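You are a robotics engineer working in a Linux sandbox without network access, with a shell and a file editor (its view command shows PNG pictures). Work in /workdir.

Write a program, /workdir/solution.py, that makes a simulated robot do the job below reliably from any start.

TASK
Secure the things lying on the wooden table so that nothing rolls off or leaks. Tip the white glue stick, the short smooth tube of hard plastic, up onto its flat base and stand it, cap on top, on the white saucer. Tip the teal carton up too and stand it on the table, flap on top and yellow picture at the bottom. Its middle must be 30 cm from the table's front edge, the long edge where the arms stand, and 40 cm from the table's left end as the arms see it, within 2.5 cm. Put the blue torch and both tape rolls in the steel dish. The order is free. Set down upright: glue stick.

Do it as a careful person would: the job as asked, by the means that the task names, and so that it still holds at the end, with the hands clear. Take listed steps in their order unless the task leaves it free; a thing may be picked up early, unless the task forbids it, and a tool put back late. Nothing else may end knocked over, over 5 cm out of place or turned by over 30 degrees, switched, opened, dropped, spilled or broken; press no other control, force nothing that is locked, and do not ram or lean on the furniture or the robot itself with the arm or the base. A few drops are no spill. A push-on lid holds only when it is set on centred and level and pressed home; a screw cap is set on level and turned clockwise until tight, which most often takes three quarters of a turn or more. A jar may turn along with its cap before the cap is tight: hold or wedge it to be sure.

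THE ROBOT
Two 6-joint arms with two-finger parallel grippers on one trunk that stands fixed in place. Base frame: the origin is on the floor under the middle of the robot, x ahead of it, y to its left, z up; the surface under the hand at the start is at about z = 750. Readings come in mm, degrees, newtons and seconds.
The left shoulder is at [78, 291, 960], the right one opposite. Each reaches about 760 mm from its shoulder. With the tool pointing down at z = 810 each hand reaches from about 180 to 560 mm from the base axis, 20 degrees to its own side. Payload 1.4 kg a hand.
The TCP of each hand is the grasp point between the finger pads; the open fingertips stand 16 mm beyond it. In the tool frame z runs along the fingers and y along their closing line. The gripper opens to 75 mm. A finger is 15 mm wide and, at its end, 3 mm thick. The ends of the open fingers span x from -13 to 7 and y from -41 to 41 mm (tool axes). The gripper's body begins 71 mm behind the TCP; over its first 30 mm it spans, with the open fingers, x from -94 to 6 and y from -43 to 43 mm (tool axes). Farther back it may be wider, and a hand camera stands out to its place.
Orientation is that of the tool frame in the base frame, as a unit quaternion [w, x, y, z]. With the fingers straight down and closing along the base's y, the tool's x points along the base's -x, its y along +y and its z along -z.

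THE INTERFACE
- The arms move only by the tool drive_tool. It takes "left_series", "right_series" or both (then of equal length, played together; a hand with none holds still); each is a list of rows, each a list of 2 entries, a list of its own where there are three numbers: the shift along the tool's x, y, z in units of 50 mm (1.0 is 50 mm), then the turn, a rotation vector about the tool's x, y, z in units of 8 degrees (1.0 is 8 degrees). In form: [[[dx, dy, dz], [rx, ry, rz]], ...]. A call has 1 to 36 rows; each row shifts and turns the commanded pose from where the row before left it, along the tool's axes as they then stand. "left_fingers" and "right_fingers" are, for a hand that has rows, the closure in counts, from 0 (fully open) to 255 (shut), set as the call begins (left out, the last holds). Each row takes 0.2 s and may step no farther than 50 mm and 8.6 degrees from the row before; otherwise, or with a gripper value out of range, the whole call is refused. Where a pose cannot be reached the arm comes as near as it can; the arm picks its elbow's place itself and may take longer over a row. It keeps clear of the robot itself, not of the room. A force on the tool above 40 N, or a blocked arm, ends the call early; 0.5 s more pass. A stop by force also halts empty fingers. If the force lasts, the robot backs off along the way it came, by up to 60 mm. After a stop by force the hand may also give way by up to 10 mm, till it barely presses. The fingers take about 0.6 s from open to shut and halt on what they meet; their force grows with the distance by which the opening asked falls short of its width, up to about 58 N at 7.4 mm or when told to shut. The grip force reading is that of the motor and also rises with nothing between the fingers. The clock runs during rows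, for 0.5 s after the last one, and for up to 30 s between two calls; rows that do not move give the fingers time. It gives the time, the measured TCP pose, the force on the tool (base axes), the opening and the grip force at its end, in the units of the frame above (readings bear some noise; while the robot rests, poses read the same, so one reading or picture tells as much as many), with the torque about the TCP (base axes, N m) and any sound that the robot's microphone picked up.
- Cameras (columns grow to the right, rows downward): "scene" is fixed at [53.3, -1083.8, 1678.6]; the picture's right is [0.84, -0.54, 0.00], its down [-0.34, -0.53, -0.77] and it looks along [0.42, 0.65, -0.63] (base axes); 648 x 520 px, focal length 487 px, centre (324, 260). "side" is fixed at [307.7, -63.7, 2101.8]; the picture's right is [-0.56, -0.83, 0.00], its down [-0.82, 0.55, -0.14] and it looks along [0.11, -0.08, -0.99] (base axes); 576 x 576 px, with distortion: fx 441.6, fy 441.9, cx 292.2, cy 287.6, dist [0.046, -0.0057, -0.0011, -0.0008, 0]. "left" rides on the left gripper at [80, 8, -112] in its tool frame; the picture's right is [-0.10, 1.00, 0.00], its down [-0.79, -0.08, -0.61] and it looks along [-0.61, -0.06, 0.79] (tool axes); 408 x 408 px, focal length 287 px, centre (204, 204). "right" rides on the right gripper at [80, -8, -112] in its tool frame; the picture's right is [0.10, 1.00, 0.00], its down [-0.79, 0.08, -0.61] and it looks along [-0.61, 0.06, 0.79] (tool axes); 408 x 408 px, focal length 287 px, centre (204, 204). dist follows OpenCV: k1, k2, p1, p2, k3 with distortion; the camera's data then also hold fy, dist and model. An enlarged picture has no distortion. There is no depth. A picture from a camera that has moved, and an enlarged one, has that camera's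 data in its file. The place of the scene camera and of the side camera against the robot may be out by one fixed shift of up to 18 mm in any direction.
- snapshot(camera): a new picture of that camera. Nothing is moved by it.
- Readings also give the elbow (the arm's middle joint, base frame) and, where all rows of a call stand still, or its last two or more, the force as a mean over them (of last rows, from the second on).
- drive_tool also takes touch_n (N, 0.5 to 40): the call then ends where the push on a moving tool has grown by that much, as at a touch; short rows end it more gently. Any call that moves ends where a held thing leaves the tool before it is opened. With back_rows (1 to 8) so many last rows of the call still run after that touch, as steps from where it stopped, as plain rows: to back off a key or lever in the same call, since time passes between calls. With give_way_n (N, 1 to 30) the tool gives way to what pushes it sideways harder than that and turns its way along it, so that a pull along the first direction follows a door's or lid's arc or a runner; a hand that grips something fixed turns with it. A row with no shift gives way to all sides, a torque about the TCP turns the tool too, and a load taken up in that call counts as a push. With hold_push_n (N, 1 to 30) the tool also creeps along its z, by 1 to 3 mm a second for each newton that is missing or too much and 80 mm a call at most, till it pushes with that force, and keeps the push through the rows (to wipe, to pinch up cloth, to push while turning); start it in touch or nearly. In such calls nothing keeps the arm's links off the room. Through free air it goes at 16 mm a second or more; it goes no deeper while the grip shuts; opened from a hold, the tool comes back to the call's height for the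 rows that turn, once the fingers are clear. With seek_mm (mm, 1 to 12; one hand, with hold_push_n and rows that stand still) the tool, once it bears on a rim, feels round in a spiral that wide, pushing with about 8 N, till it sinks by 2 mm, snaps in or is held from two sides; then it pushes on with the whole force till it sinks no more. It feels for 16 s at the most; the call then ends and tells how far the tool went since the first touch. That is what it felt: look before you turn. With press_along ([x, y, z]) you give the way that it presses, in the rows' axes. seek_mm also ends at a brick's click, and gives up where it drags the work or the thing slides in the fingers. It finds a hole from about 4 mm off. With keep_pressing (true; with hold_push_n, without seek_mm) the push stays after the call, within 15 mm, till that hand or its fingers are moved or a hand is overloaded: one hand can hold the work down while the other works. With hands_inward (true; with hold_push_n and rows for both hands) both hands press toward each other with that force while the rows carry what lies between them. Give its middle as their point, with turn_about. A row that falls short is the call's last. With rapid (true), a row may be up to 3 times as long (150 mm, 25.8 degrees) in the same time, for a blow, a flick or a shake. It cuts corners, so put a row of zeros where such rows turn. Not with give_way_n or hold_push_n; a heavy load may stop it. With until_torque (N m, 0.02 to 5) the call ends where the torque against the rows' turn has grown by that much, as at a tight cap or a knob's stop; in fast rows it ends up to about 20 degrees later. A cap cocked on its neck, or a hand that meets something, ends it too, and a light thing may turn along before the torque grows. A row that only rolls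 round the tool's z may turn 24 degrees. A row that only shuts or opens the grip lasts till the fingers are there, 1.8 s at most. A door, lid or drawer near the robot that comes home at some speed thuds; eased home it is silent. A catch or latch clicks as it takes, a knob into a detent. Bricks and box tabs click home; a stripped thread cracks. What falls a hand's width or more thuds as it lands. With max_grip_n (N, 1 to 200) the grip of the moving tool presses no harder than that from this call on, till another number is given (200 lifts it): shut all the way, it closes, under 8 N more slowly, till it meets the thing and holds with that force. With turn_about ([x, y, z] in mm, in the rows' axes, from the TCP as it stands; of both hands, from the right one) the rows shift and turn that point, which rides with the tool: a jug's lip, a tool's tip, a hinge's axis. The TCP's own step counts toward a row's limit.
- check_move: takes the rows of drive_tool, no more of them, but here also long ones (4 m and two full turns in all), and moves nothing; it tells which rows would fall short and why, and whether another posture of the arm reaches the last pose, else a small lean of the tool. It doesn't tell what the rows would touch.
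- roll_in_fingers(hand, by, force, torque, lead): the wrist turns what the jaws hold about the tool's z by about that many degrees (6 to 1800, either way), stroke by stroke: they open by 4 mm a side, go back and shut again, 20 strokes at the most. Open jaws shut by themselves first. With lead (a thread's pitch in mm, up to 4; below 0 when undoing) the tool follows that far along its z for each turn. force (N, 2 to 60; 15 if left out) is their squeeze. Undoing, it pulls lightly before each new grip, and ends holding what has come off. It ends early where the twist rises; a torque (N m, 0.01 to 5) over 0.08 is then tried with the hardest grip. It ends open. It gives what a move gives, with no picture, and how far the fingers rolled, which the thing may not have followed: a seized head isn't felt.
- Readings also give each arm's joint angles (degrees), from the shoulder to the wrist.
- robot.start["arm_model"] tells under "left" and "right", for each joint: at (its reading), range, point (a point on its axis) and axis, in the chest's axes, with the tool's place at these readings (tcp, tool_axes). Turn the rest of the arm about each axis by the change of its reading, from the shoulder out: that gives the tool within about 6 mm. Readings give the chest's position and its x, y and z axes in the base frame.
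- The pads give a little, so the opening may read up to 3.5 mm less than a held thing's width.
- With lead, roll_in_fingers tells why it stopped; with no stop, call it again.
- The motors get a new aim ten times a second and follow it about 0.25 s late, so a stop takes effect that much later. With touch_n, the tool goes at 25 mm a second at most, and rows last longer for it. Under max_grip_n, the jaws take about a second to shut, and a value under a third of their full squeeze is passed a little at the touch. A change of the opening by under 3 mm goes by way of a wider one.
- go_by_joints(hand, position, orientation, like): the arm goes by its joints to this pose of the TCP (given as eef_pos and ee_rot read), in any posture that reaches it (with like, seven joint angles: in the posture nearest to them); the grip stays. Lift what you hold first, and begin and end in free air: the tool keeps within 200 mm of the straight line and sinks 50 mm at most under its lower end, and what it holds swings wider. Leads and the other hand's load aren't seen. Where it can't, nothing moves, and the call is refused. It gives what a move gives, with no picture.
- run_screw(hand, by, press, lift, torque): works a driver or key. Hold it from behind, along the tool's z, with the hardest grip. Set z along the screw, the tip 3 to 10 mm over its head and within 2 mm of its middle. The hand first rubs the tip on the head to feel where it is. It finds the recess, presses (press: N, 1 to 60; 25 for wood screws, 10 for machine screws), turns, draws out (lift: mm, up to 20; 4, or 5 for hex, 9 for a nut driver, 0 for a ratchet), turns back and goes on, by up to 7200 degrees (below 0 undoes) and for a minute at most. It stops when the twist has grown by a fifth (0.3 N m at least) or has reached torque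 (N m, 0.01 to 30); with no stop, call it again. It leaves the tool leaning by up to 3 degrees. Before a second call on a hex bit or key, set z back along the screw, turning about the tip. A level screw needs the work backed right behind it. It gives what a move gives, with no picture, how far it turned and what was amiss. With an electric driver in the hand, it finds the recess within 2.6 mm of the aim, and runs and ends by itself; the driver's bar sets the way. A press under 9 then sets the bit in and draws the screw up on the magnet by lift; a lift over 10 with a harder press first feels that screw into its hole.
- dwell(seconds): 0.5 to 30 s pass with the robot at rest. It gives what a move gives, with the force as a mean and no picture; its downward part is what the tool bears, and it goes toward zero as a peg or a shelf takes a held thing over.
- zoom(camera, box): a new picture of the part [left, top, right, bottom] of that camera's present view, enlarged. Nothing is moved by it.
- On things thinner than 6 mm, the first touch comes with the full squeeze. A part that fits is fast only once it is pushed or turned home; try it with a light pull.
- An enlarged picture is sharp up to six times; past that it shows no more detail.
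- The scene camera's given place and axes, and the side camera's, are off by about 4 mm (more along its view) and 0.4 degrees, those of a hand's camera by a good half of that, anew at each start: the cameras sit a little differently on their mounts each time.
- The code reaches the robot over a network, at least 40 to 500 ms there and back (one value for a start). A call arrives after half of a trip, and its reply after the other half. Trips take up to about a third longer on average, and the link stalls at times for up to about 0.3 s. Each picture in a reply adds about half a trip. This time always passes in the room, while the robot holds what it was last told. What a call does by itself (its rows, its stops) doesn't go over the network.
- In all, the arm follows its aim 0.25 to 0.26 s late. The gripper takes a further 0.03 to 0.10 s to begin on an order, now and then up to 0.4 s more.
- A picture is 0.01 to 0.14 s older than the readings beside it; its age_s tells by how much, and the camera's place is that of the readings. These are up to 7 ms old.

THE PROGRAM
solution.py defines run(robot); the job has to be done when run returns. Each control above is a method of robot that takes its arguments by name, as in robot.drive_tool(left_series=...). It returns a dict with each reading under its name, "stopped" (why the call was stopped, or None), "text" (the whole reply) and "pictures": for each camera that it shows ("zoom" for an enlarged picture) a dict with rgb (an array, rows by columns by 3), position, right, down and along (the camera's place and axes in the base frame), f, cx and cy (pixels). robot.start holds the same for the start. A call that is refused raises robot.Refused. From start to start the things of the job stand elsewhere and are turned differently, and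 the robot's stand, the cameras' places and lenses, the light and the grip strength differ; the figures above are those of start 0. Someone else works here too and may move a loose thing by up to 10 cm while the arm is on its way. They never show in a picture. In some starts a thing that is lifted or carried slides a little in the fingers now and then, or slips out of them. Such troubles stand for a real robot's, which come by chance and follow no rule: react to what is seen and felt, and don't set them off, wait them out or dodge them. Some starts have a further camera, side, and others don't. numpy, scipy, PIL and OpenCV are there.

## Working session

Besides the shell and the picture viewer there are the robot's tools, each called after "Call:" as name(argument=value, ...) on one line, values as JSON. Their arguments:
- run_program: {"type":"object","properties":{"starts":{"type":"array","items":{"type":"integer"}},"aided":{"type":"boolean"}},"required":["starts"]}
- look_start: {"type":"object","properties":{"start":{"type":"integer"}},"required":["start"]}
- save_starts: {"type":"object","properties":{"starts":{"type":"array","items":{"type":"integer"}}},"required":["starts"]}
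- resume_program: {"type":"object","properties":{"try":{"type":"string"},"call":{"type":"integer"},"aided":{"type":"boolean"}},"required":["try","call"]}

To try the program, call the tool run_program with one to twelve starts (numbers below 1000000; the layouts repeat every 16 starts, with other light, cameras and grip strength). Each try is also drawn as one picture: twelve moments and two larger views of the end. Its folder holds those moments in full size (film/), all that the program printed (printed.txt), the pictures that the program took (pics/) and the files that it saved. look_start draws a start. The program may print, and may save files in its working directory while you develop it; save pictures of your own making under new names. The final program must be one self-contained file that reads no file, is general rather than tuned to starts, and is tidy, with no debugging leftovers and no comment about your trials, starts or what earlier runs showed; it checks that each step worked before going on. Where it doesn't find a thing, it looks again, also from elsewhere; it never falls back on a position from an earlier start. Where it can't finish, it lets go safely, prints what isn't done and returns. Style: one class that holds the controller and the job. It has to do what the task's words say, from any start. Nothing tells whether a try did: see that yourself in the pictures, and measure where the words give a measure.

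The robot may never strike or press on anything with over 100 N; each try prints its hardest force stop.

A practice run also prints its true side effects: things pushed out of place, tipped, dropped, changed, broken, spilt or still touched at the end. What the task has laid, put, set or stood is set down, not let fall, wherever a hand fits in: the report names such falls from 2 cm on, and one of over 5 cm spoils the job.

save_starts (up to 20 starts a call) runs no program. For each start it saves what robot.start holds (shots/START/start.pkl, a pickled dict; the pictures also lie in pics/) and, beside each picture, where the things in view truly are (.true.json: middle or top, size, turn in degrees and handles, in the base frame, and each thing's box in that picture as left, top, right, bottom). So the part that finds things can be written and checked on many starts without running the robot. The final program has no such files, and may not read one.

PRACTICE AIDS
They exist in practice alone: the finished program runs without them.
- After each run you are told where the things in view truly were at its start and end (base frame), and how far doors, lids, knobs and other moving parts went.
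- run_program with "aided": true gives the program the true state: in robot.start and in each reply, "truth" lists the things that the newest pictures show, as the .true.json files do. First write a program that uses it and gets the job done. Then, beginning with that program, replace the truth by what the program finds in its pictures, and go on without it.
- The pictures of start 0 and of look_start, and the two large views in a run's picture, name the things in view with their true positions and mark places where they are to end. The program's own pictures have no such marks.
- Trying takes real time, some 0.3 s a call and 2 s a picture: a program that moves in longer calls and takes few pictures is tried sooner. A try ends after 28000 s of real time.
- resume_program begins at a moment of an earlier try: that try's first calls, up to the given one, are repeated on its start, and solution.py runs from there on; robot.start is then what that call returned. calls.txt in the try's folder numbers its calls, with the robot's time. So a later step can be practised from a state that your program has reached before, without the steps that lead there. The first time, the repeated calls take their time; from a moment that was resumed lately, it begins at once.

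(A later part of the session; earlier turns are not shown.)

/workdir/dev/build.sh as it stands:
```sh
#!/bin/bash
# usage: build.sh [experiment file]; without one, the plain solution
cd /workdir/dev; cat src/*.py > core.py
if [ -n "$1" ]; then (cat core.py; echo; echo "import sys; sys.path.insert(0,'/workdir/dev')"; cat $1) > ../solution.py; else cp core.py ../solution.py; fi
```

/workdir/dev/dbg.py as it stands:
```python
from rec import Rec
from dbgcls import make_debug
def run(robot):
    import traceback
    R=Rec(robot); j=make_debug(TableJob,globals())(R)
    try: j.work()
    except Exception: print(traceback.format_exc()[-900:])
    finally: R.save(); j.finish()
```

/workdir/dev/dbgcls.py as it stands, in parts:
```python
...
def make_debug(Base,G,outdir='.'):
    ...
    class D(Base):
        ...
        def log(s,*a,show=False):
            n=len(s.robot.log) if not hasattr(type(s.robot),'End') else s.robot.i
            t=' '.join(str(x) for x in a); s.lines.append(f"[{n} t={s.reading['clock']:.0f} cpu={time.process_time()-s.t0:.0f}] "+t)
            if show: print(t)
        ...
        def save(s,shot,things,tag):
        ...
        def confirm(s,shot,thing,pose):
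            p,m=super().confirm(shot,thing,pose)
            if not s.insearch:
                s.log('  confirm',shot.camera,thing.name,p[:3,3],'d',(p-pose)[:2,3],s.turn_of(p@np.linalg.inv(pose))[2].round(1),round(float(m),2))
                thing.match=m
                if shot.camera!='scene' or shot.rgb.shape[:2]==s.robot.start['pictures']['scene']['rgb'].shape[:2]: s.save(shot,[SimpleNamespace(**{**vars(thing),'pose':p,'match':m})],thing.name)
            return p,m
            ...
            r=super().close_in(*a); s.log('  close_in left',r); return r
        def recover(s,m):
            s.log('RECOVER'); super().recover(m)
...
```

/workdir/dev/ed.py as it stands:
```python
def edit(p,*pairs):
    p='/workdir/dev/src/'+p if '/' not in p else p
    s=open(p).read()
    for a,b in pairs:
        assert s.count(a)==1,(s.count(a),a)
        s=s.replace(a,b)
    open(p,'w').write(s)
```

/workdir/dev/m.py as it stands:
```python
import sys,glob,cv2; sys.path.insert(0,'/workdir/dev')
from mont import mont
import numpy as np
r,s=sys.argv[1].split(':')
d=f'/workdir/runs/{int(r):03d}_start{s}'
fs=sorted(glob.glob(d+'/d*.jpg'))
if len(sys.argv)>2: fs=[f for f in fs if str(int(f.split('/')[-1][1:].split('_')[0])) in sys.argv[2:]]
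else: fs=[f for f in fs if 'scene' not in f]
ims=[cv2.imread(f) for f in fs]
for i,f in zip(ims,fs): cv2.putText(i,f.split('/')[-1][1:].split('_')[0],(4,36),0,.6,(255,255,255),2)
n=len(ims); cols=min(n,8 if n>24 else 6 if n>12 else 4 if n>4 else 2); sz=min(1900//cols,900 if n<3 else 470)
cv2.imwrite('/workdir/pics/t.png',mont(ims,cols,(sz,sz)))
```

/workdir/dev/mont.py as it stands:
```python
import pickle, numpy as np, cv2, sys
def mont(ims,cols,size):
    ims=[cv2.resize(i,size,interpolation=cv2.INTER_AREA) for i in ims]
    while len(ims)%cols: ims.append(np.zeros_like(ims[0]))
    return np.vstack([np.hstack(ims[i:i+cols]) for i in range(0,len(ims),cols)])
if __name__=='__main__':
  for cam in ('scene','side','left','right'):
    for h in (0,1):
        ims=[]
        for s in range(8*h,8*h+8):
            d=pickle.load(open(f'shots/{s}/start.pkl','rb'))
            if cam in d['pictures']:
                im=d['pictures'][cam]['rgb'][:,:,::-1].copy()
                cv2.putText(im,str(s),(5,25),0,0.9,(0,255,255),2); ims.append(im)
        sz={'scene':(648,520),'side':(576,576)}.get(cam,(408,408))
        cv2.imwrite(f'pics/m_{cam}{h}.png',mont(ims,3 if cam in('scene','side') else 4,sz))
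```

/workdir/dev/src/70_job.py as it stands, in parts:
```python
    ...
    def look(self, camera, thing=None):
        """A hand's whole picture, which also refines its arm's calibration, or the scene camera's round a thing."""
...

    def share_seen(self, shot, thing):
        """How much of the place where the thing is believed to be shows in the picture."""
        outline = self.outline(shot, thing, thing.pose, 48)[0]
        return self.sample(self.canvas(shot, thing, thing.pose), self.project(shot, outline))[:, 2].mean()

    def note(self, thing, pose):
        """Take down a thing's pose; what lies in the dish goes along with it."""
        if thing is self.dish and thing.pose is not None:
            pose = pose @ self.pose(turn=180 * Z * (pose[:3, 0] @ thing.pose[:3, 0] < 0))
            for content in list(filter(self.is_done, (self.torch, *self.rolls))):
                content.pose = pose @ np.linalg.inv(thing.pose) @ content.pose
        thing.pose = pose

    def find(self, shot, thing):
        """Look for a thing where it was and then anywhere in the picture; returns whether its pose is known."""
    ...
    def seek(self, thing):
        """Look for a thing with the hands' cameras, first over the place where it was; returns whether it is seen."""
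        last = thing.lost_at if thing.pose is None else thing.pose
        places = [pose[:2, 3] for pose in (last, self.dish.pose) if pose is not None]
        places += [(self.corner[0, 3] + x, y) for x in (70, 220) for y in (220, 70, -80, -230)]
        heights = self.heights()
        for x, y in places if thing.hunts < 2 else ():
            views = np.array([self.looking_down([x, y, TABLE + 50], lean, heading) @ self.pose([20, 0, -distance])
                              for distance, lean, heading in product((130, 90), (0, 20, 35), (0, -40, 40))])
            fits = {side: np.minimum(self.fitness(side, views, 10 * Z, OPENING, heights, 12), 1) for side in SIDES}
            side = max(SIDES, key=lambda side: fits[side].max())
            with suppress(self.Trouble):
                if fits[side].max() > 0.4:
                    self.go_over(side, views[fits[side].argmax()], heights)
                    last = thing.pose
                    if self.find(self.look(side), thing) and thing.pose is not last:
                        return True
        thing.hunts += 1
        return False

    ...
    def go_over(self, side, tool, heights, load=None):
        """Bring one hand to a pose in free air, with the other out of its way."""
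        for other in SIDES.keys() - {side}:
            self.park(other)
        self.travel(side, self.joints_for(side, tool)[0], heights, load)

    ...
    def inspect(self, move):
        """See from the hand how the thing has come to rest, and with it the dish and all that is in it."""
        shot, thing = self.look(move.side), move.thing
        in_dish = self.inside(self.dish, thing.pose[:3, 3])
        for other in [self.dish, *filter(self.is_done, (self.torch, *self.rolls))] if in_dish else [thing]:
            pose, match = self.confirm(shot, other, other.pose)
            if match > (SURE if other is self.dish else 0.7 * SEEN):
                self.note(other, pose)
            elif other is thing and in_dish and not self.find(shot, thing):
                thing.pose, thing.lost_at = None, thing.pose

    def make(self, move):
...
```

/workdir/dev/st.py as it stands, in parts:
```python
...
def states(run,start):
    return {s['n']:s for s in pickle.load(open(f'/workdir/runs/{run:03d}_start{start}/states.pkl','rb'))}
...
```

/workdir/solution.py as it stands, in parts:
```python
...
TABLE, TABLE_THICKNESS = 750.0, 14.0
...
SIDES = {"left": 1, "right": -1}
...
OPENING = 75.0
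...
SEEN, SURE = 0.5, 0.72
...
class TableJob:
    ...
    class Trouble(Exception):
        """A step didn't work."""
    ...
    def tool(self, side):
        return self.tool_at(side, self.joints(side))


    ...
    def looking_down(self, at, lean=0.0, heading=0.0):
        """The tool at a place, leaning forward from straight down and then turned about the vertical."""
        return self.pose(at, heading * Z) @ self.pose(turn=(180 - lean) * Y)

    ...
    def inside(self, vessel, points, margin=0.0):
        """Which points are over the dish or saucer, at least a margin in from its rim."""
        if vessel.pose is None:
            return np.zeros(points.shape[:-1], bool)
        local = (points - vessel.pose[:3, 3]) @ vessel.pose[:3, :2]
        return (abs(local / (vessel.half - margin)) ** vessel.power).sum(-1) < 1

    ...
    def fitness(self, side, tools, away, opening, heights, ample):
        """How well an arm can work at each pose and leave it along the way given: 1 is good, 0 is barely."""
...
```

View /workdir/pics/t.png

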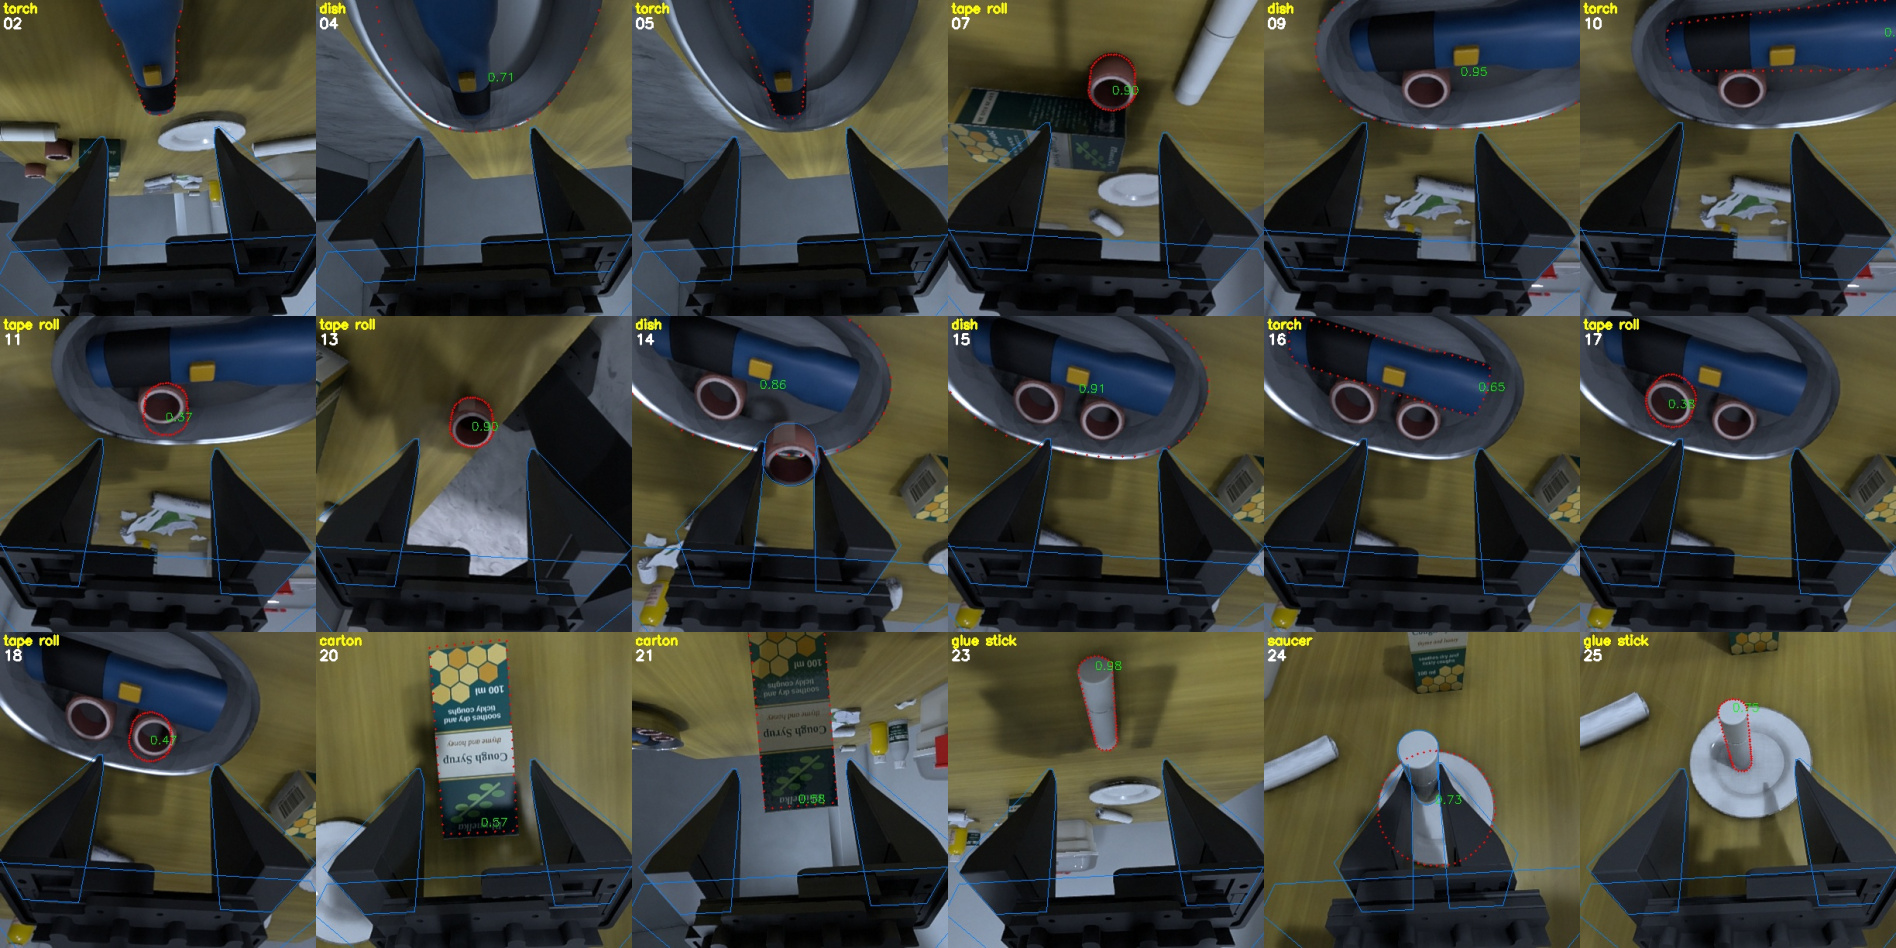

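```bash
cd /workdir/dev; python3 - <<'E'
from ed import edit
edit('70_job.py',
('''        heights = self.heights()
        for x, y in places if thing.hunts < 2 else ():
            views = np.array([self.looking_down([x, y, TABLE + 50], lean, heading) @ self.pose([20, 0, -distance])
                              for distance, lean, heading in product((130, 90), (0, 20, 35), (0, -40, 40))])
            fits = {side: np.minimum(self.fitness(side, views, 10 * Z, OPENING, heights, 12), 1) for side in SIDES}
            side = max(SIDES, key=lambda side: fits[side].max())
            with suppress(self.Trouble):
                if fits[side].max() > 0.4:
                    self.go_over(side, views[fits[side].argmax()], heights)
                    last = thing.pose
                    if self.find(self.look(side), thing) and thing.pose is not last:
                        return True
        thing.hunts += 1
''','''        for place in places if thing.hunts < 2 else ():
            with suppress(self.Trouble):
                last = thing.pose
                if self.find(self.look_at(place), thing) and thing.pose is not last:
                    return True
        thing.hunts += 1
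'''),
('''    def share_seen(self''','''    def look_at(self, place):
        """A picture of a place on the table, from above, by the nearer hand if that gets there well."""
        heights = self.heights()
        views = np.array([self.looking_down([*place, TABLE + 50], lean, heading) @ self.pose([20, 0, -distance])
                          for distance, lean, heading in product((130, 90), (0, 20, 35), (0, -40, 40))])
        fits = {side: np.minimum(self.fitness(side, views, 10 * Z, OPENING, heights, 12), 1) for side in SIDES}
        side = max(SIDES, key=lambda side: fits[side].max() - 1e-4 * np.linalg.norm(self.tool(side)[:2, 3] - place))
        if fits[side].max() < 0.4:
            raise self.Trouble("no hand gets over the place to be looked at")
        self.go_over(side, views[fits[side].argmax()], heights)
        return self.look(side)

    def share_seen(self'''),
('''        shot, thing = self.look(move.side), move.thing
        in_dish = self.inside(self.dish, thing.pose[:3, 3])
        for other in [self.dish, *filter(self.is_done, (self.torch, *self.rolls))] if in_dish else [thing]:
            pose, match = self.confirm(shot, other, other.pose)
            if match > (SURE if other is self.dish else 0.7 * SEEN):
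                self.note(other, pose)
            elif other is thing and in_dish and not self.find(shot, thing):
                thing.pose, thing.lost_at = None, thing.pose
''','''        thing = move.thing
        if not self.inside(self.dish, thing.pose[:3, 3]):
            shot = self.look(move.side)
            if self.confirm(shot, thing, thing.pose)[1] < SEEN:
                self.find(shot, thing)
            return
        shot = self.look_at(self.dish.pose[:2, 3])
        for other in (self.dish, *filter(self.is_done, (self.torch, *self.rolls))):
            pose, match = self.confirm(shot, other, other.pose)
            if match > (SURE if other is self.dish else 0.8 * SEEN):
                self.note(other, pose)
            elif not self.find(shot, other) and other is thing:
                thing.pose, thing.lost_at = None, thing.pose
'''))
edit('/workdir/dev/dbgcls.py',
('''        def recover(s,m):''','''        def heldpic(s,m,tag):
            sh=s.look(m.side); p=s.tool(m.side)@np.linalg.inv(m.grasp)
            s.save(sh,[SimpleNamespace(**{**vars(m.thing),'pose':p,'match':0})],tag)
            s.states[-1]['truth']=s.robot.log[-1][2].get('truth'); s.states[-1]['width']=s.reading[m.side+'_width']
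        def pick(s,m):
            super().pick(m); s.heldpic(m,'lifted')
        def bring(s,m,g):
            super().bring(m,g); s.heldpic(m,'brought')
        def recover(s,m):'''))
E
./build.sh dbg.py; python3 -c "import ast;ast.parse(open('/workdir/solution.py').read())"; (for i in $(seq 1 200); do free -m | awk 'NR==2{print $3}' ; sleep 15; done > /tmp/mem.txt 2>&1 &)
```

```text
(no output)
```

Call:
run_program(starts=[20,21,22,23,24,25], aided=true)

```text
start 20: the program ran to its end; ended at 894 s after 343 calls; force stops 0; side effects: none; picture: runs/011_start20/film.png
truly, at the start (base frame, mm): glue stick middle [313.0, 168.0, 760.0], turned -90.0 degrees; saucer top [533.0, 203.0, 755.0], turned 8.0 degrees; cough syrup carton middle [400.0, 51.0, 771.0], turned 0.0 degrees; table top top [715.0, -200.0, 750.0], turned -90.0 degrees; pocket torch middle [398.0, 359.0, 767.0], turned -27.0 degrees; dressing dish top [411.0, -116.0, 754.0], turned -9.0 degrees; plaster tape roll middle [327.0, 122.0, 762.0], turned 4.0 degrees; plaster tape roll middle [296.0, -14.0, 762.0], turned 3.0 degrees; glue stick cap middle [281.0, 168.0, 760.0], turned -90.0 degrees; carton flap middle [400.0, 123.0, 771.0], turned to -0.0 degrees (shut 0.0, open 88.0); torch switch middle [400.0, 358.0, 784.0], slid to 0.0 (shut 0.0, open 8.0); steel dressing dish middle [411.0, -116.0, 769.0], turned -9.0 degrees; saucer middle [533.0, 203.0, 759.0], turned 8.0 degrees; long wrapped bandage middle [566.0, -216.0, 762.0]
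truly, at the end (base frame, mm): glue stick middle [536.0, 205.0, 791.0], turned 128.0 degrees; saucer top [533.0, 203.0, 755.0], turned 8.0 degrees; cough syrup carton middle [541.0, 1.0, 821.0], turned 174.0 degrees; table top top [715.0, -200.0, 750.0], turned -90.0 degrees; pocket torch middle [415.0, -106.0, 771.0], turned -10.0 degrees; dressing dish top [413.0, -116.0, 754.0], turned -8.0 degrees; plaster tape roll middle [433.0, -143.0, 766.0], turned -5.0 degrees; plaster tape roll middle [380.0, -132.0, 766.0], turned 93.0 degrees
truly, parts that move: carton flap turns from 0 (shut) to 88 (open) degrees: -0 at the start, -0 to -0 on the way, -0 at the end; torch switch slides from 0 (shut) to 8 (open) mm: 0 at the start, 0 to 0 on the way, -0 at the end; clear case lid turns from 0 (shut) to 95 (open) degrees: -0 at the start, -0 to -0 on the way, -0 at the end; red latch turns from 0 (shut) to 70 (open) degrees: 0 at the start, 0 to 0 on the way, 0 at the end
corner [252.2 406.9 750. ] -0.06 sights 12
torch l goal v1.30 lean 17>17 [419. -99. 771.]
Trouble: the left arm stopped: stopped in row 7 (left hand): the held thing left the tool; the commanded pose is now the measured one.
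torch l goal v1.23 lean 32>32 [419. -99. 771.]
tape  r goal v1.34 lean 0>0 [ 386. -130.  769.]
tape  l stop v0.67 lean 0>0 [322.  77. 762.]
tape  r goal v1.22 lean 10>10 [ 439. -141.  769.]
carto l goal v1.38 lean 25>65 [552.   7. 821.]
glue  r goal v1.25 lean 30>60 [540. 206. 796.]
Trouble: the glue stick isn't where it was.
carto l goal v1.21 lean 40>40 [552.   7. 821.]
Trouble: the carton isn't where it was.
overview lost ['saucer']
carto l goal v1.20 lean 30>30 [552.   7. 821.]
Trouble: the carton isn't where it was.
glue  r goal v0.82 lean 30>60 [540. 206. 796.]
Trouble: the glue stick isn't where it was.
glue  l stop v0.91 lean 0>0 [352. 137. 760.]
glue  r goal v1.36 lean 30>60 [540. 205. 796.]
All is done.

start 21: the program ran to its end; ended at 640 s after 307 calls; force stops 0; side effects: none; picture: runs/011_start21/film.png
truly, at the start (base frame, mm): glue stick middle [314.0, 118.0, 760.0], turned -90.0 degrees; saucer top [543.0, 140.0, 755.0], turned -179.0 degrees; cough syrup carton middle [400.0, 1.0, 771.0], turned 0.0 degrees; table top top [715.0, -250.0, 750.0], turned -90.0 degrees; pocket torch middle [366.0, 204.0, 767.0], turned 0.0 degrees; dressing dish top [364.0, -257.0, 754.0], turned 82.0 degrees; plaster tape roll middle [275.0, 43.0, 762.0], turned 98.0 degrees; plaster tape roll middle [332.0, -63.0, 762.0], turned 73.0 degrees; torch switch middle [369.0, 204.0, 784.0], slid to 0.0 (shut 0.0, open 8.0); steel dressing dish middle [364.0, -257.0, 769.0], turned 82.0 degrees; glue stick cap middle [282.0, 118.0, 760.0], turned -90.0 degrees; carton flap middle [400.0, 73.0, 771.0], turned to -0.0 degrees (shut 0.0, open 88.0); saucer middle [543.0, 140.0, 759.0], turned -179.0 degrees; long wrapped bandage middle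 [566.0, -266.0, 762.0]
truly, at the end (base frame, mm): glue stick middle [551.0, 143.0, 791.0], turned 99.0 degrees; saucer top [543.0, 140.0, 755.0], turned -179.0 degrees; cough syrup carton middle [549.0, -47.0, 821.0], turned -150.0 degrees; table top top [715.0, -250.0, 750.0], turned -90.0 degrees; pocket torch middle [359.0, -260.0, 771.0], turned -95.0 degrees; dressing dish top [369.0, -260.0, 754.0], turned 82.0 degrees; plaster tape roll middle [389.0, -285.0, 766.0], turned 4.0 degrees; plaster tape roll middle [394.0, -235.0, 766.0], turned 74.0 degrees
truly, parts that move: torch switch slides from 0 (shut) to 8 (open) mm: 0 at the start, 0 to 0 on the way, 0 at the end; carton flap turns from 0 (shut) to 88 (open) degrees: -0 at the start, -0 to -0 on the way, -0 at the end; clear case lid turns from 0 (shut) to 95 (open) degrees: -0 at the start, -0 to -0 on the way, -0 at the end; red latch turns from 0 (shut) to 70 (open) degrees: 0 at the start, 0 to 0 on the way, 0 at the end; first-aid box lid turns from 0 (shut) to 90 (open) degrees: -0 at the start, -0 to -0 on the way, -0 at the end
corner [247.9 347.1 750. ] -0.13 sights 11
torch r goal v0.92 lean 32>32 [ 378. -263.  777.]
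Trouble: the fingers don't get round the torch.
torch l goal v0.76 lean 42>42 [ 353. -264.  776.]
tape  r goal v1.28 lean 5>5 [ 393. -239.  769.]
carto l stop v0.92 lean 0>0 [437.  17. 771.]
carto l goal v1.40 lean 20>70 [547. -54. 821.]
glue  l stop v0.91 lean 0>0 [347. 137. 760.]
tape  r goal v0.64 lean 10>10 [ 391. -291.  777.]
glue  r goal v1.36 lean 30>60 [546. 135. 796.]
All is done.

start 22: the program ran to its end; ended at 498 s after 243 calls; force stops 0; side effects: none; picture: runs/011_start22/film.png
truly, at the start (base frame, mm): glue stick middle [364.0, 168.0, 760.0], turned -90.0 degrees; saucer top [623.0, 219.0, 755.0], turned -45.0 degrees; cough syrup carton middle [450.0, 51.0, 771.0], turned 0.0 degrees; table top top [765.0, -200.0, 750.0], turned -90.0 degrees; pocket torch middle [392.0, 330.0, 767.0], turned 161.0 degrees; dressing dish top [439.0, -253.0, 754.0], turned -165.0 degrees; plaster tape roll middle [360.0, 42.0, 762.0], turned -31.0 degrees; plaster tape roll middle [321.0, -116.0, 762.0], turned -16.0 degrees; glue stick cap middle [332.0, 168.0, 760.0], turned -90.0 degrees; carton flap middle [450.0, 123.0, 771.0], turned to -0.0 degrees (shut 0.0, open 88.0); torch switch middle [390.0, 330.0, 784.0], slid to 0.0 (shut 0.0, open 8.0); steel dressing dish middle [439.0, -253.0, 769.0], turned -165.0 degrees; saucer middle [623.0, 219.0, 759.0], turned -45.0 degrees; long wrapped bandage middle [616.0, -216.0, 762.0]
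truly, at the end (base frame, mm): glue stick middle [620.0, 224.0, 791.0], turned 23.0 degrees; saucer top [623.0, 219.0, 755.0], turned -45.0 degrees; cough syrup carton middle [587.0, 0.0, 821.0], turned -60.0 degrees; table top top [765.0, -200.0, 750.0], turned -90.0 degrees; pocket torch middle [441.0, -241.0, 771.0], turned -167.0 degrees; dressing dish top [440.0, -253.0, 754.0], turned -165.0 degrees; plaster tape roll middle [472.0, -268.0, 766.0], turned 103.0 degrees; plaster tape roll middle [419.0, -281.0, 766.0], turned 42.0 degrees
truly, parts that move: carton flap turns from 0 (shut) to 88 (open) degrees: -0 at the start, -0 to -0 on the way, -0 at the end; torch switch slides from 0 (shut) to 8 (open) mm: 0 at the start, 0 to 1.1 on the way, 1.1 at the end; red latch turns from 0 (shut) to 70 (open) degrees: 0 at the start, 0 to 0 on the way, 0 at the end; clear case lid turns from 0 (shut) to 95 (open) degrees: -0 at the start, -0 to -0 on the way, -0 at the end; first-aid box lid turns from 0 (shut) to 90 (open) degrees: -0 at the start, -0 to -0 on the way, -0 at the end
corner [285. 407. 750.] -0.3 sights 12
torch l stop v0.74 lean 2>2 [ 382. -104.  767.]
torch r goal v1.41 lean 13>13 [ 423. -239.  771.]
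tape  r goal v1.34 lean 0>0 [ 461. -265.  769.]
tape  r goal v1.31 lean 10>10 [ 405. -283.  769.]
carto l goal v0.76 lean 45>45 [574.   5. 821.]
glue  l goal v1.09 lean 40>50 [608. 227. 796.]
All is done.

start 23: the program ran to its end; ended at 604 s after 335 calls; force stops 0; side effects: none; picture: runs/011_start23/film.png
truly, at the start (base frame, mm): glue stick middle [413.0, 118.0, 760.0], turned -90.0 degrees; saucer top [631.0, 123.0, 755.0], turned 7.0 degrees; cough syrup carton middle [500.0, 1.0, 771.0], turned 0.0 degrees; table top top [815.0, -250.0, 750.0], turned -90.0 degrees; pocket torch middle [527.0, 241.0, 767.0], turned 16.0 degrees; dressing dish top [465.0, -264.0, 754.0], turned -72.0 degrees; plaster tape roll middle [382.0, 35.0, 762.0], turned 65.0 degrees; plaster tape roll middle [385.0, -69.0, 762.0], turned 138.0 degrees; glue stick cap middle [381.0, 118.0, 760.0], turned -90.0 degrees; carton flap middle [500.0, 73.0, 771.0], turned to -0.0 degrees (shut 0.0, open 88.0); steel dressing dish middle [465.0, -264.0, 769.0], turned -72.0 degrees; torch switch middle [529.0, 241.0, 784.0], slid to 0.0 (shut 0.0, open 8.0); saucer middle [631.0, 123.0, 759.0], turned 7.0 degrees; long wrapped bandage middle [666.0, -266.0, 762.0]
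truly, at the end (base frame, mm): glue stick middle [626.0, 122.0, 791.0], turned 19.0 degrees; saucer top [631.0, 123.0, 755.0], turned 7.0 degrees; cough syrup carton middle [644.0, -49.0, 821.0], turned -141.0 degrees; table top top [815.0, -250.0, 750.0], turned -90.0 degrees; pocket torch middle [456.0, -272.0, 771.0], turned -69.0 degrees; dressing dish top [467.0, -267.0, 754.0], turned -73.0 degrees; plaster tape roll middle [480.0, -238.0, 766.0], turned 93.0 degrees; plaster tape roll middle [496.0, -283.0, 766.0], turned -179.0 degrees
truly, parts that move: carton flap turns from 0 (shut) to 88 (open) degrees: -0 at the start, -0 to -0 on the way, -0 at the end; torch switch slides from 0 (shut) to 8 (open) mm: 0 at the start, 0 to 0 on the way, -0 at the end; red latch turns from 0 (shut) to 70 (open) degrees: 0 at the start, 0 to 0 on the way, 0 at the end; clear case lid turns from 0 (shut) to 95 (open) degrees: -0 at the start, -0 to -0 on the way, -0 at the end; first-aid box lid turns from 0 (shut) to 90 (open) degrees: -0 at the start, -0 to -0 on the way, -0 at the end
corner [343.4 357.5 750. ] 0.27 sights 12
torch l stop v0.61 lean 37>37 [ 476. -122.  767.]
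torch r goal v1.21 lean 2>2 [ 454. -265.  773.]
tape  r goal v1.38 lean 5>5 [ 477. -228.  769.]
tape  r goal v0.85 lean 10>10 [ 498. -278.  777.]
carto r stop v0.86 lean 25>25 [475. -32. 771.]
carto l goal v1.40 lean 20>70 [645. -41. 821.]
glue  l goal v0.94 lean 35>55 [623. 131. 796.]
All is done.

start 24: the program ran to its end; ended at 752 s after 363 calls; force stops 0; side effects: none; picture: runs/011_start24/film.png
truly, at the start (base frame, mm): glue stick middle [314.0, 68.0, 760.0], turned -90.0 degrees; saucer top [569.0, 51.0, 755.0], turned -176.0 degrees; cough syrup carton middle [400.0, -49.0, 771.0], turned 0.0 degrees; table top top [715.0, -300.0, 750.0], turned -90.0 degrees; pocket torch middle [454.0, 213.0, 767.0], turned 123.0 degrees; dressing dish top [412.0, -321.0, 754.0], turned 1.0 degrees; plaster tape roll middle [321.0, -71.0, 762.0], turned 63.0 degrees; plaster tape roll middle [271.0, -250.0, 762.0], turned 155.0 degrees; glue stick cap middle [282.0, 68.0, 760.0], turned -90.0 degrees; carton flap middle [400.0, 23.0, 771.0], turned to -0.0 degrees (shut 0.0, open 88.0); steel dressing dish middle [412.0, -321.0, 769.0], turned 1.0 degrees; torch switch middle [452.0, 215.0, 784.0], slid to 0.0 (shut 0.0, open 8.0); long wrapped bandage middle [566.0, -316.0, 762.0]; saucer middle [569.0, 51.0, 759.0], turned -176.0 degrees
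truly, at the end (base frame, mm): glue stick middle [575.0, 55.0, 791.0], turned 103.0 degrees; saucer top [569.0, 51.0, 755.0], turned -176.0 degrees; cough syrup carton middle [548.0, -96.0, 821.0], turned -40.0 degrees; table top top [715.0, -300.0, 750.0], turned -90.0 degrees; pocket torch middle [417.0, -313.0, 771.0], turned 178.0 degrees; dressing dish top [412.0, -324.0, 754.0], turned 0.0 degrees; plaster tape roll middle [442.0, -346.0, 767.0], turned 142.0 degrees; plaster tape roll middle [384.0, -346.0, 766.0], turned -29.0 degrees
truly, parts that move: carton flap turns from 0 (shut) to 88 (open) degrees: -0 at the start, -0 to -0 on the way, -0 at the end; torch switch slides from 0 (shut) to 8 (open) mm: 0 at the start, 0 to 0 on the way, 0 at the end; red latch turns from 0 (shut) to 70 (open) degrees: 0 at the start, 0 to 0 on the way, 0 at the end; clear case lid turns from 0 (shut) to 95 (open) degrees: -0 at the start, -0 to -0 on the way, -0 at the end; first-aid box lid turns from 0 (shut) to 90 (open) degrees: -0 at the start, -0 to -0 on the way, -0 at the end
corner [242.1 303.2 750. ] 0.37 sights 12
torch l stop v0.89 lean 2>2 [373. 124. 767.]
Trouble: the torch isn't where it was.
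torch l stop v0.90 lean 2>2 [373. 124. 767.]
torch r goal v1.32 lean 7>7 [ 413. -307.  771.]
tape  r goal v1.34 lean 0>0 [ 443. -343.  769.]
tape  r goal v1.34 lean 5>5 [ 385. -345.  769.]
carto r goal v1.28 lean 5>85 [545. -95. 821.]
carto r goal v1.36 lean 30>60 [545. -95. 821.]
glue  r goal v0.76 lean 35>55 [569.  54. 796.]
Trouble: the right arm stopped: out of reach.
glue  l stop v0.91 lean 0>0 [343.  94. 760.]
glue  r goal v1.36 lean 30>60 [569.  54. 796.]
All is done.

start 25: the program ran to its end; ended at 441 s after 212 calls; force stops 0; side effects: none; picture: runs/011_start25/film.png
truly, at the start (base frame, mm): glue stick middle [364.0, 168.0, 760.0], turned -90.0 degrees; saucer top [575.0, 172.0, 755.0], turned -87.0 degrees; cough syrup carton middle [450.0, 51.0, 771.0], turned 0.0 degrees; table top top [765.0, -200.0, 750.0], turned -90.0 degrees; pocket torch middle [422.0, 305.0, 767.0], turned -106.0 degrees; dressing dish top [492.0, -276.0, 754.0], turned -79.0 degrees; plaster tape roll middle [349.0, 20.0, 762.0], turned 32.0 degrees; plaster tape roll middle [357.0, 90.0, 762.0], turned -140.0 degrees; torch switch middle [422.0, 302.0, 784.0], slid to 0.0 (shut 0.0, open 8.0); glue stick cap middle [332.0, 168.0, 760.0], turned -90.0 degrees; carton flap middle [450.0, 123.0, 771.0], turned to -0.0 degrees (shut 0.0, open 88.0); saucer middle [575.0, 172.0, 759.0], turned -87.0 degrees; steel dressing dish middle [492.0, -276.0, 769.0], turned -79.0 degrees; long wrapped bandage middle [616.0, -216.0, 762.0]
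truly, at the end (base frame, mm): glue stick middle [364.0, 168.0, 760.0], turned -90.0 degrees; saucer top [575.0, 172.0, 755.0], turned -87.0 degrees; cough syrup carton middle [592.0, 5.0, 821.0], turned -180.0 degrees; table top top [765.0, -200.0, 750.0], turned -90.0 degrees; pocket torch middle [502.0, -269.0, 771.0], turned -78.0 degrees; dressing dish top [492.0, -275.0, 754.0], turned -80.0 degrees; plaster tape roll middle [465.0, -252.0, 766.0], turned -71.0 degrees; plaster tape roll middle [474.0, -306.0, 767.0], turned 158.0 degrees
truly, parts that move: torch switch slides from 0 (shut) to 8 (open) mm: 0 at the start, 0 to 0 on the way, -0 at the end; carton flap turns from 0 (shut) to 88 (open) degrees: -0 at the start, -0 to -0 on the way, 0 at the end; red latch turns from 0 (shut) to 70 (open) degrees: 0 at the start, 0 to 0 on the way, 0 at the end; clear case lid turns from 0 (shut) to 95 (open) degrees: -0 at the start, -0 to -0 on the way, -0 at the end; first-aid box lid turns from 0 (shut) to 90 (open) degrees: -0 at the start, -0 to -0 on the way, -0 at the end
corner [295.7 408.3 750. ] 0.05 sights 12
torch l stop v0.79 lean 2>2 [366. -72. 767.]
torch r goal v1.42 lean 13>13 [ 505. -268.  771.]
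tape  r goal v1.34 lean 0>0 [ 465. -246.  769.]
tape  r goal v1.31 lean 10>10 [ 472. -303.  769.]
carto l goal v1.15 lean 25>65 [596.   9. 821.]
Not done: carton, glue stick.
```

```bash
cd /workdir/dev; sort -n /tmp/mem.txt | tail -1; tail -42 ../runs/011_start25/dbg.txt | cut -c1-170; python3 m.py 11:25 $(ls ../runs/011_start25/d*.jpg | tail -4 | sed 's/.*\/d0*\([0-9]*\)_.*/\1/')
```

```text
2557
[181 t=377 cpu=57]   search scene tape roll None 0.0
[181 t=377 cpu=57] overview lost []
[181 t=377 cpu=57] carto l goal v1.15 lean 25>65 [596.   9. 821.]
[181 t=377 cpu=57]   fingers 75.0 -> 74.6 0.0
[183 t=390 cpu=58]   travel left [ 15.1  36.1 102.7  31.1  63.1 106.2] miss [ 0.  -0.2  0.5 -0.3  0.1  0.1]
[184 t=390 cpu=58]   learn left True [ 0.7 -0.1 -0.1] left [ 1.2 -0.   1.3]
[184 t=390 cpu=58]   confirm left carton [450.7  58.2 771. ] d [ 0.9 -0. ] -1.2 0.68
[184 t=390 cpu=58]   fingers 75.0 -> 74.6 0.0
[185 t=392 cpu=58]   straight [450.8  88.2 815.2] miss [-0.9  1.  -0.3] F [-7.1  2.1  1.6] w 74.6
[185 t=392 cpu=58]   settle [-0.9  1.  -0.3] -> [-0.9  1.  -0.3] [ 0.  -0.1  0.1] calls 0 bias [0. 0. 0. 0. 0. 0.]
[186 t=394 cpu=58]   straight [450.8  88.2 799.2] miss [-3.   0.7 -1.2] F [-1.3  0.7  0.6] w 74.6
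[187 t=395 cpu=58]   straight [450.8  88.2 784.2] miss [-0.4  1.  -1.2] F [0.4 1.6 1.5] w 74.6
[188 t=396 cpu=58]   straight [450.8  88.2 771.2] miss [-0.9 -0.1 -0.6] F [-1.9  1.9  2.1] w 74.6
[188 t=396 cpu=58]   close_in left None
[188 t=396 cpu=58]   settle [-0.9 -0.1 -0.6] -> [-0.9 -0.1 -0.6] [ 0.  0. -0.] calls 0 bias [0. 0. 0. 0. 0. 0.]
[189 t=398 cpu=58]   fingers 0.0 -> 56.0 21.7
[190 t=400 cpu=58]   straight [450.8  88.2 823.2] miss [-4.4  2.7 -7.7] F [ 1.3 -1.  -4.4] w 56.0
[191 t=402 cpu=58]   settle [-4.4  2.7 -7.7] -> [ 0.7  0.4 -1.9] [0.5 0.1 0.1] calls 1 bias [ 0.  -0.4 -0.3 -0.1 -0.2  0. ]
[192 t=402 cpu=59]   learn left True [ 0.4  0.1 -0.2] left [ 0.3  0.4 -0.7]
[194 t=412 cpu=59]   travel left [ 16.8  65.1  37.6  41.8  26.8 -55.6] miss [ 0.1 -0.1  0.3  0.4  1.  -0.3]
[195 t=412 cpu=59]   learn left False [0. 0. 0.] left [0. 0. 0.]
[196 t=414 cpu=59]   straight [596.    8.8 877. ] miss [-1.7  2.4 -6.8] F [ 4.4 -0.2 -0.9] w 56.0
[200 t=419 cpu=59]   settle [-1.7  2.4 -6.8] -> [0.6 0.6 3.2] [ 0.1 -0.3 -0. ] calls 4 bias [ 0.  -1.  -1.1 -0.1 -1.  -0.1]
[201 t=420 cpu=59]   straight [596.    8.8 865. ] miss [-0.9 -1.2  3.8] F [2.7 0.6 0.7] w 56.0
[202 t=422 cpu=59]   straight [596.    8.8 856. ] miss [2.1 0.9 8.4] F [-7.9  1.4  0.6] w 56.0
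[202 t=422 cpu=59]   close_in left 13.435651612679067
[203 t=423 cpu=59]   straight [598.2   9.6 864.4] miss [-2.7  1.3 -4.4] F [-3.1  0.3 -1.3] w 56.0
[204 t=425 cpu=59]   fingers 75.0 -> 75.0 0.1
[205 t=427 cpu=59]   straight [595.9  60.2 884.8] miss [-0.6  1.2 -4. ] F [11.8 -0.6 -1.6] w 75.0
[205 t=427 cpu=59]   fingers 75.0 -> 75.0 0.0
[206 t=427 cpu=59]   learn left False [0. 0. 0.] left [0. 0. 0.]
[206 t=427 cpu=59]   confirm left carton [592.7  13.9 821. ] d [-3.3  5.3] -6.7 0.51
[207 t=433 cpu=60]   travel left [-10.  -5. 100.  80.  90.   0.] miss [-0.1 -0.5  0.5 -0.3 -0.   0. ]
[213 t=439 cpu=60]   confirm scene dish [ 493.5 -269.5  750. ] d [-0.2  0.1] -0.2 0.9
[213 t=439 cpu=61]   confirm scene saucer [577.  175.4 750. ] d [-0.   0.2] 0.0 0.83
[213 t=439 cpu=61]   confirm scene glue stick [358.7 177.8 760. ] d [-0.1  0.2] 0.2 0.84
[213 t=439 cpu=61]   confirm scene carton [586.2  17.9 821. ] d [-9.9  9.3] 17.0 0.52
[213 t=439 cpu=67]   search scene carton [558.7 117.7 776. ] 0.62
[213 t=439 cpu=67]   search scene torch None 0.0
[213 t=439 cpu=67]   search scene tape roll None 0.0
[213 t=439 cpu=67]   search scene tape roll None 0.0
[213 t=439 cpu=67] overview lost []
```

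View /workdir/pics/t.png

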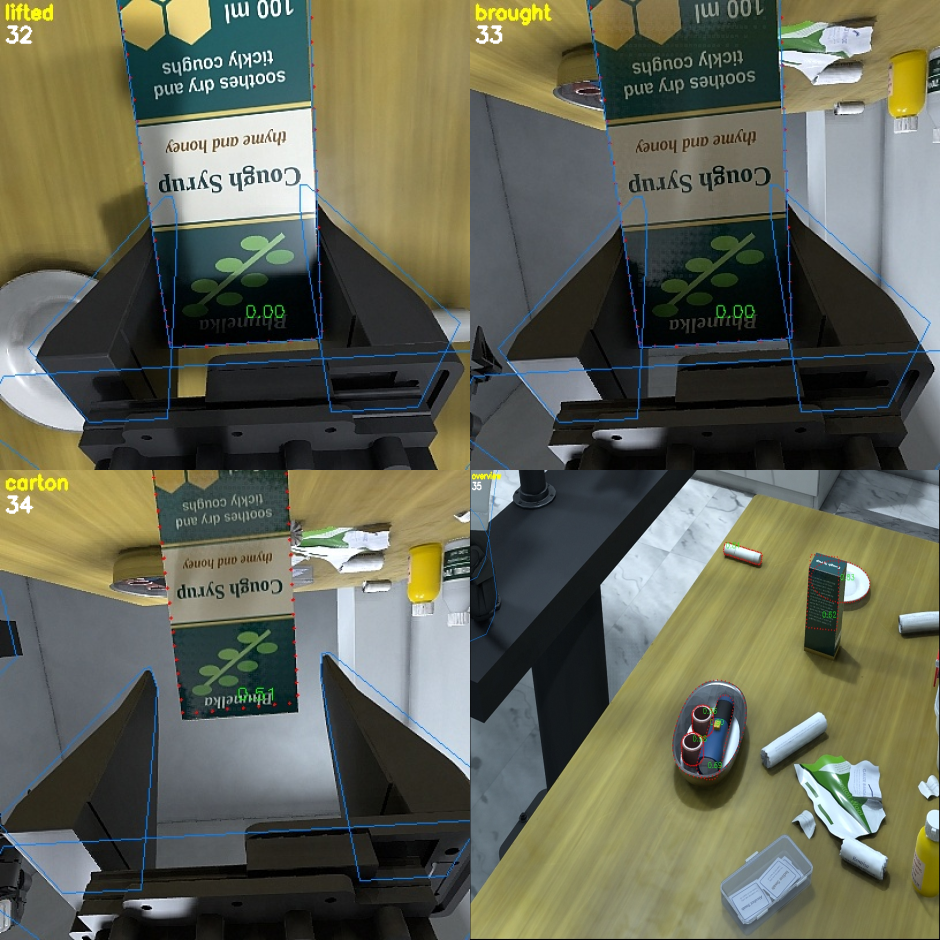

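```bash
cd /workdir/dev; python3 m.py 11:20; grep -n "confirm.*\(carton\|glue\|saucer\)\|search.*\(carton\|glue\|saucer\)\|RECOVER\|STOP\| goal \| stop \|close_in" ../runs/011_start20/dbg.txt | cut -d' ' -f1,4- | cut -c1-130 | tail -75
```

```text
135:[133 tape  l stop v0.67 lean 0>0 [322.  77. 762.]
146:[141   close_in left None
161:[152   close_in left -2.2208787275425266
170:[164   confirm scene saucer [540.1 205.4 750. ] d [0.1 0. ] 0.0 0.99
171:[164   confirm scene carton [405.3  59.3 771. ] d [0. 0.] 0.0 0.79
172:[164   confirm scene glue stick [314.5 177.4 760. ] d [0.  0.1] 0.2 0.98
177:[164 tape  r goal v1.22 lean 10>10 [ 439. -141.  769.]
188:[172   close_in left None
206:[185   close_in left 3.407195098985426
219:[198   confirm scene saucer [540.  205.4 750. ] d [-0.1  0. ] 0.0 0.99
220:[198   confirm scene carton [405.3  59.3 771. ] d [ 0. -0.] -0.0 0.79
221:[198   confirm scene glue stick [314.5 177.5 760. ] d [-0.  0.] 0.1 0.99
226:[198 carto l goal v1.38 lean 25>65 [552.   7. 821.]
230:[201   confirm left carton [407.7  54.5 771. ] d [ 2.4 -4.8] -0.6 0.75
237:[205   close_in left None
251:[220   close_in left 2.6449718621221336
257:[224   confirm left carton [552.3   7.7 821. ] d [0.4 1.1] 0.3 0.72
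260:[231   confirm scene saucer [539.9 205.6 750. ] d [-0.1  0.3] 0.0 0.89
261:[231   confirm scene glue stick [314.4 177.4 760. ] d [-0.1 -0. ] -0.3 0.97
262:[231   confirm scene carton [546.   19.1 821. ] d [-5.9 12.5] 9.0 0.58
263:[231   search scene carton [546.4  24.4 821. ] 0.68
268:[231 glue  r goal v1.25 lean 30>60 [540. 206. 796.]
272:[235   confirm right glue stick [318.3 169.  760. ] d [ 4.  -8.5] -179.0 0.97
273:[235   confirm right glue stick [318.3 169.  760. ] d [ 4.  -8.5] -179.0 0.97
274:[235 RECOVER
279:[243   confirm scene saucer [539.9 205.5 750. ] d [-0.1 -0.2] 0.0 0.84
280:[243   confirm scene glue stick [314.4 177.3 760. ] d [-3.9  8.4] 179.2 0.98
281:[243   confirm scene carton [546.3  24.7 821. ] d [0.3 5.7] -0.0 0.69
282:[243   search scene carton [546.3  24.5 821. ] 0.69
287:[243 carto l goal v1.21 lean 40>40 [552.   7. 821.]
291:[246   confirm left carton [554.5  17.1 821. ] d [ 8.1 -7.6] -0.5 0.29
292:[246   confirm left carton [554.5  17.1 821. ] d [ 8.1 -7.6] -0.5 0.29
293:[246   search left carton [ 516.7 -148.   771. ] 0.5
294:[246 RECOVER
299:[253   confirm scene saucer [540.  205.4 750. ] d [ 0.2 -0.1] 0.0 0.47
300:[253   search scene saucer [383.1 -85.3 750. ] 0.52
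301:[253   search scene carton [546.3  25.9 821. ] 0.67
302:[253   confirm scene glue stick [314.4 177.5 760. ] d [-0.1  0.2] 0.3 0.99
309:[256   confirm left saucer [537.5 207.1 750. ] d [-2.3  1.6] 0.0 1.0
310:[256 carto l goal v1.20 lean 30>30 [552.   7. 821.]
314:[258   confirm left carton [538.5  14.  821. ] d [ -7.8 -12. ] 15.9 0.41
315:[258   confirm left carton [538.5  14.  821. ] d [ -7.8 -12. ] 15.9 0.41
316:[258   search left carton [560.   -3.5 821. ] 0.76
317:[258 RECOVER
322:[265   confirm scene saucer [539.9 205.6 750. ] d [ 2.4 -1.5] 0.0 0.78
323:[265   confirm scene carton [552.    6.2 821. ] d [-8.1  9.8] 13.8 0.19
324:[265   search scene carton [546.9  20.3 821. ] 0.72
325:[265   confirm scene glue stick [314.3 177.5 760. ] d [-0.1 -0. ] -0.3 0.99
330:[265 glue  r goal v0.82 lean 30>60 [540. 206. 796.]
334:[269   confirm right glue stick [317.9 168.8 760. ] d [ 3.6 -8.7] -179.1 0.97
335:[269   confirm right glue stick [317.9 168.8 760. ] d [ 3.6 -8.7] -179.1 0.97
336:[269 RECOVER
341:[277   confirm scene saucer [539.9 205.5 750. ] d [-0.  -0.2] 0.0 0.93
342:[277   confirm scene glue stick [314.3 177.5 760. ] d [-3.6  8.7] 179.3 0.99
343:[277   confirm scene carton [546.7  21.3 821. ] d [-0.1  1. ] 0.4 0.7
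344:[277   search scene carton [546.9  22.3 821. ] 0.7
349:[277 glue  l stop v0.91 lean 0>0 [352. 137. 760.]
353:[280   confirm left glue stick [316.7 170.8 760. ] d [ 2.3 -6.7] 0.1 1.0
360:[285   close_in left None
375:[296   close_in left -1.8045551668358257
381:[301   confirm left glue stick [352.1 136.2 760. ] d [ 0.1 -0.6] 0.1 0.99
384:[308   confirm scene saucer [539.9 205.4 750. ] d [ 0. -0.] 0.0 0.93
385:[308   confirm scene glue stick [350.  142.7 760. ] d [-2.   5.9] -0.1 1.0
386:[308   confirm scene carton [546.7  23.2 821. ] d [-0.   1.9] 0.4 0.68
387:[308   search scene carton [546.8  23.  821. ] 0.68
392:[308 glue  r goal v1.36 lean 30>60 [540. 205. 796.]
396:[311   confirm right glue stick [352.8 134.8 760. ] d [ 2.8 -7.9] 0.6 0.75
403:[317   close_in left None
412:[326   confirm scene saucer [539.8 205.4 750. ] d [-0.1  0. ] 0.0 0.92
419:[332   close_in left 2.299714809975626
425:[337   confirm right glue stick [542.2 208.  795.8] d [2.3 2.6] 0.0 0.81
428:[344   confirm scene saucer [539.9 205.3 750. ] d [-0.1 -0.1] 0.0 0.83
429:[344   confirm scene carton [546.6  20.8 821. ] d [-0.1 -2.4] -0.1 0.68
430:[344   search scene carton [546.8  20.9 821. ] 0.69
432:[344   confirm scene glue stick [542.6 211.6 795.8] d [2.8 6.1] 0.0 0.78
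```

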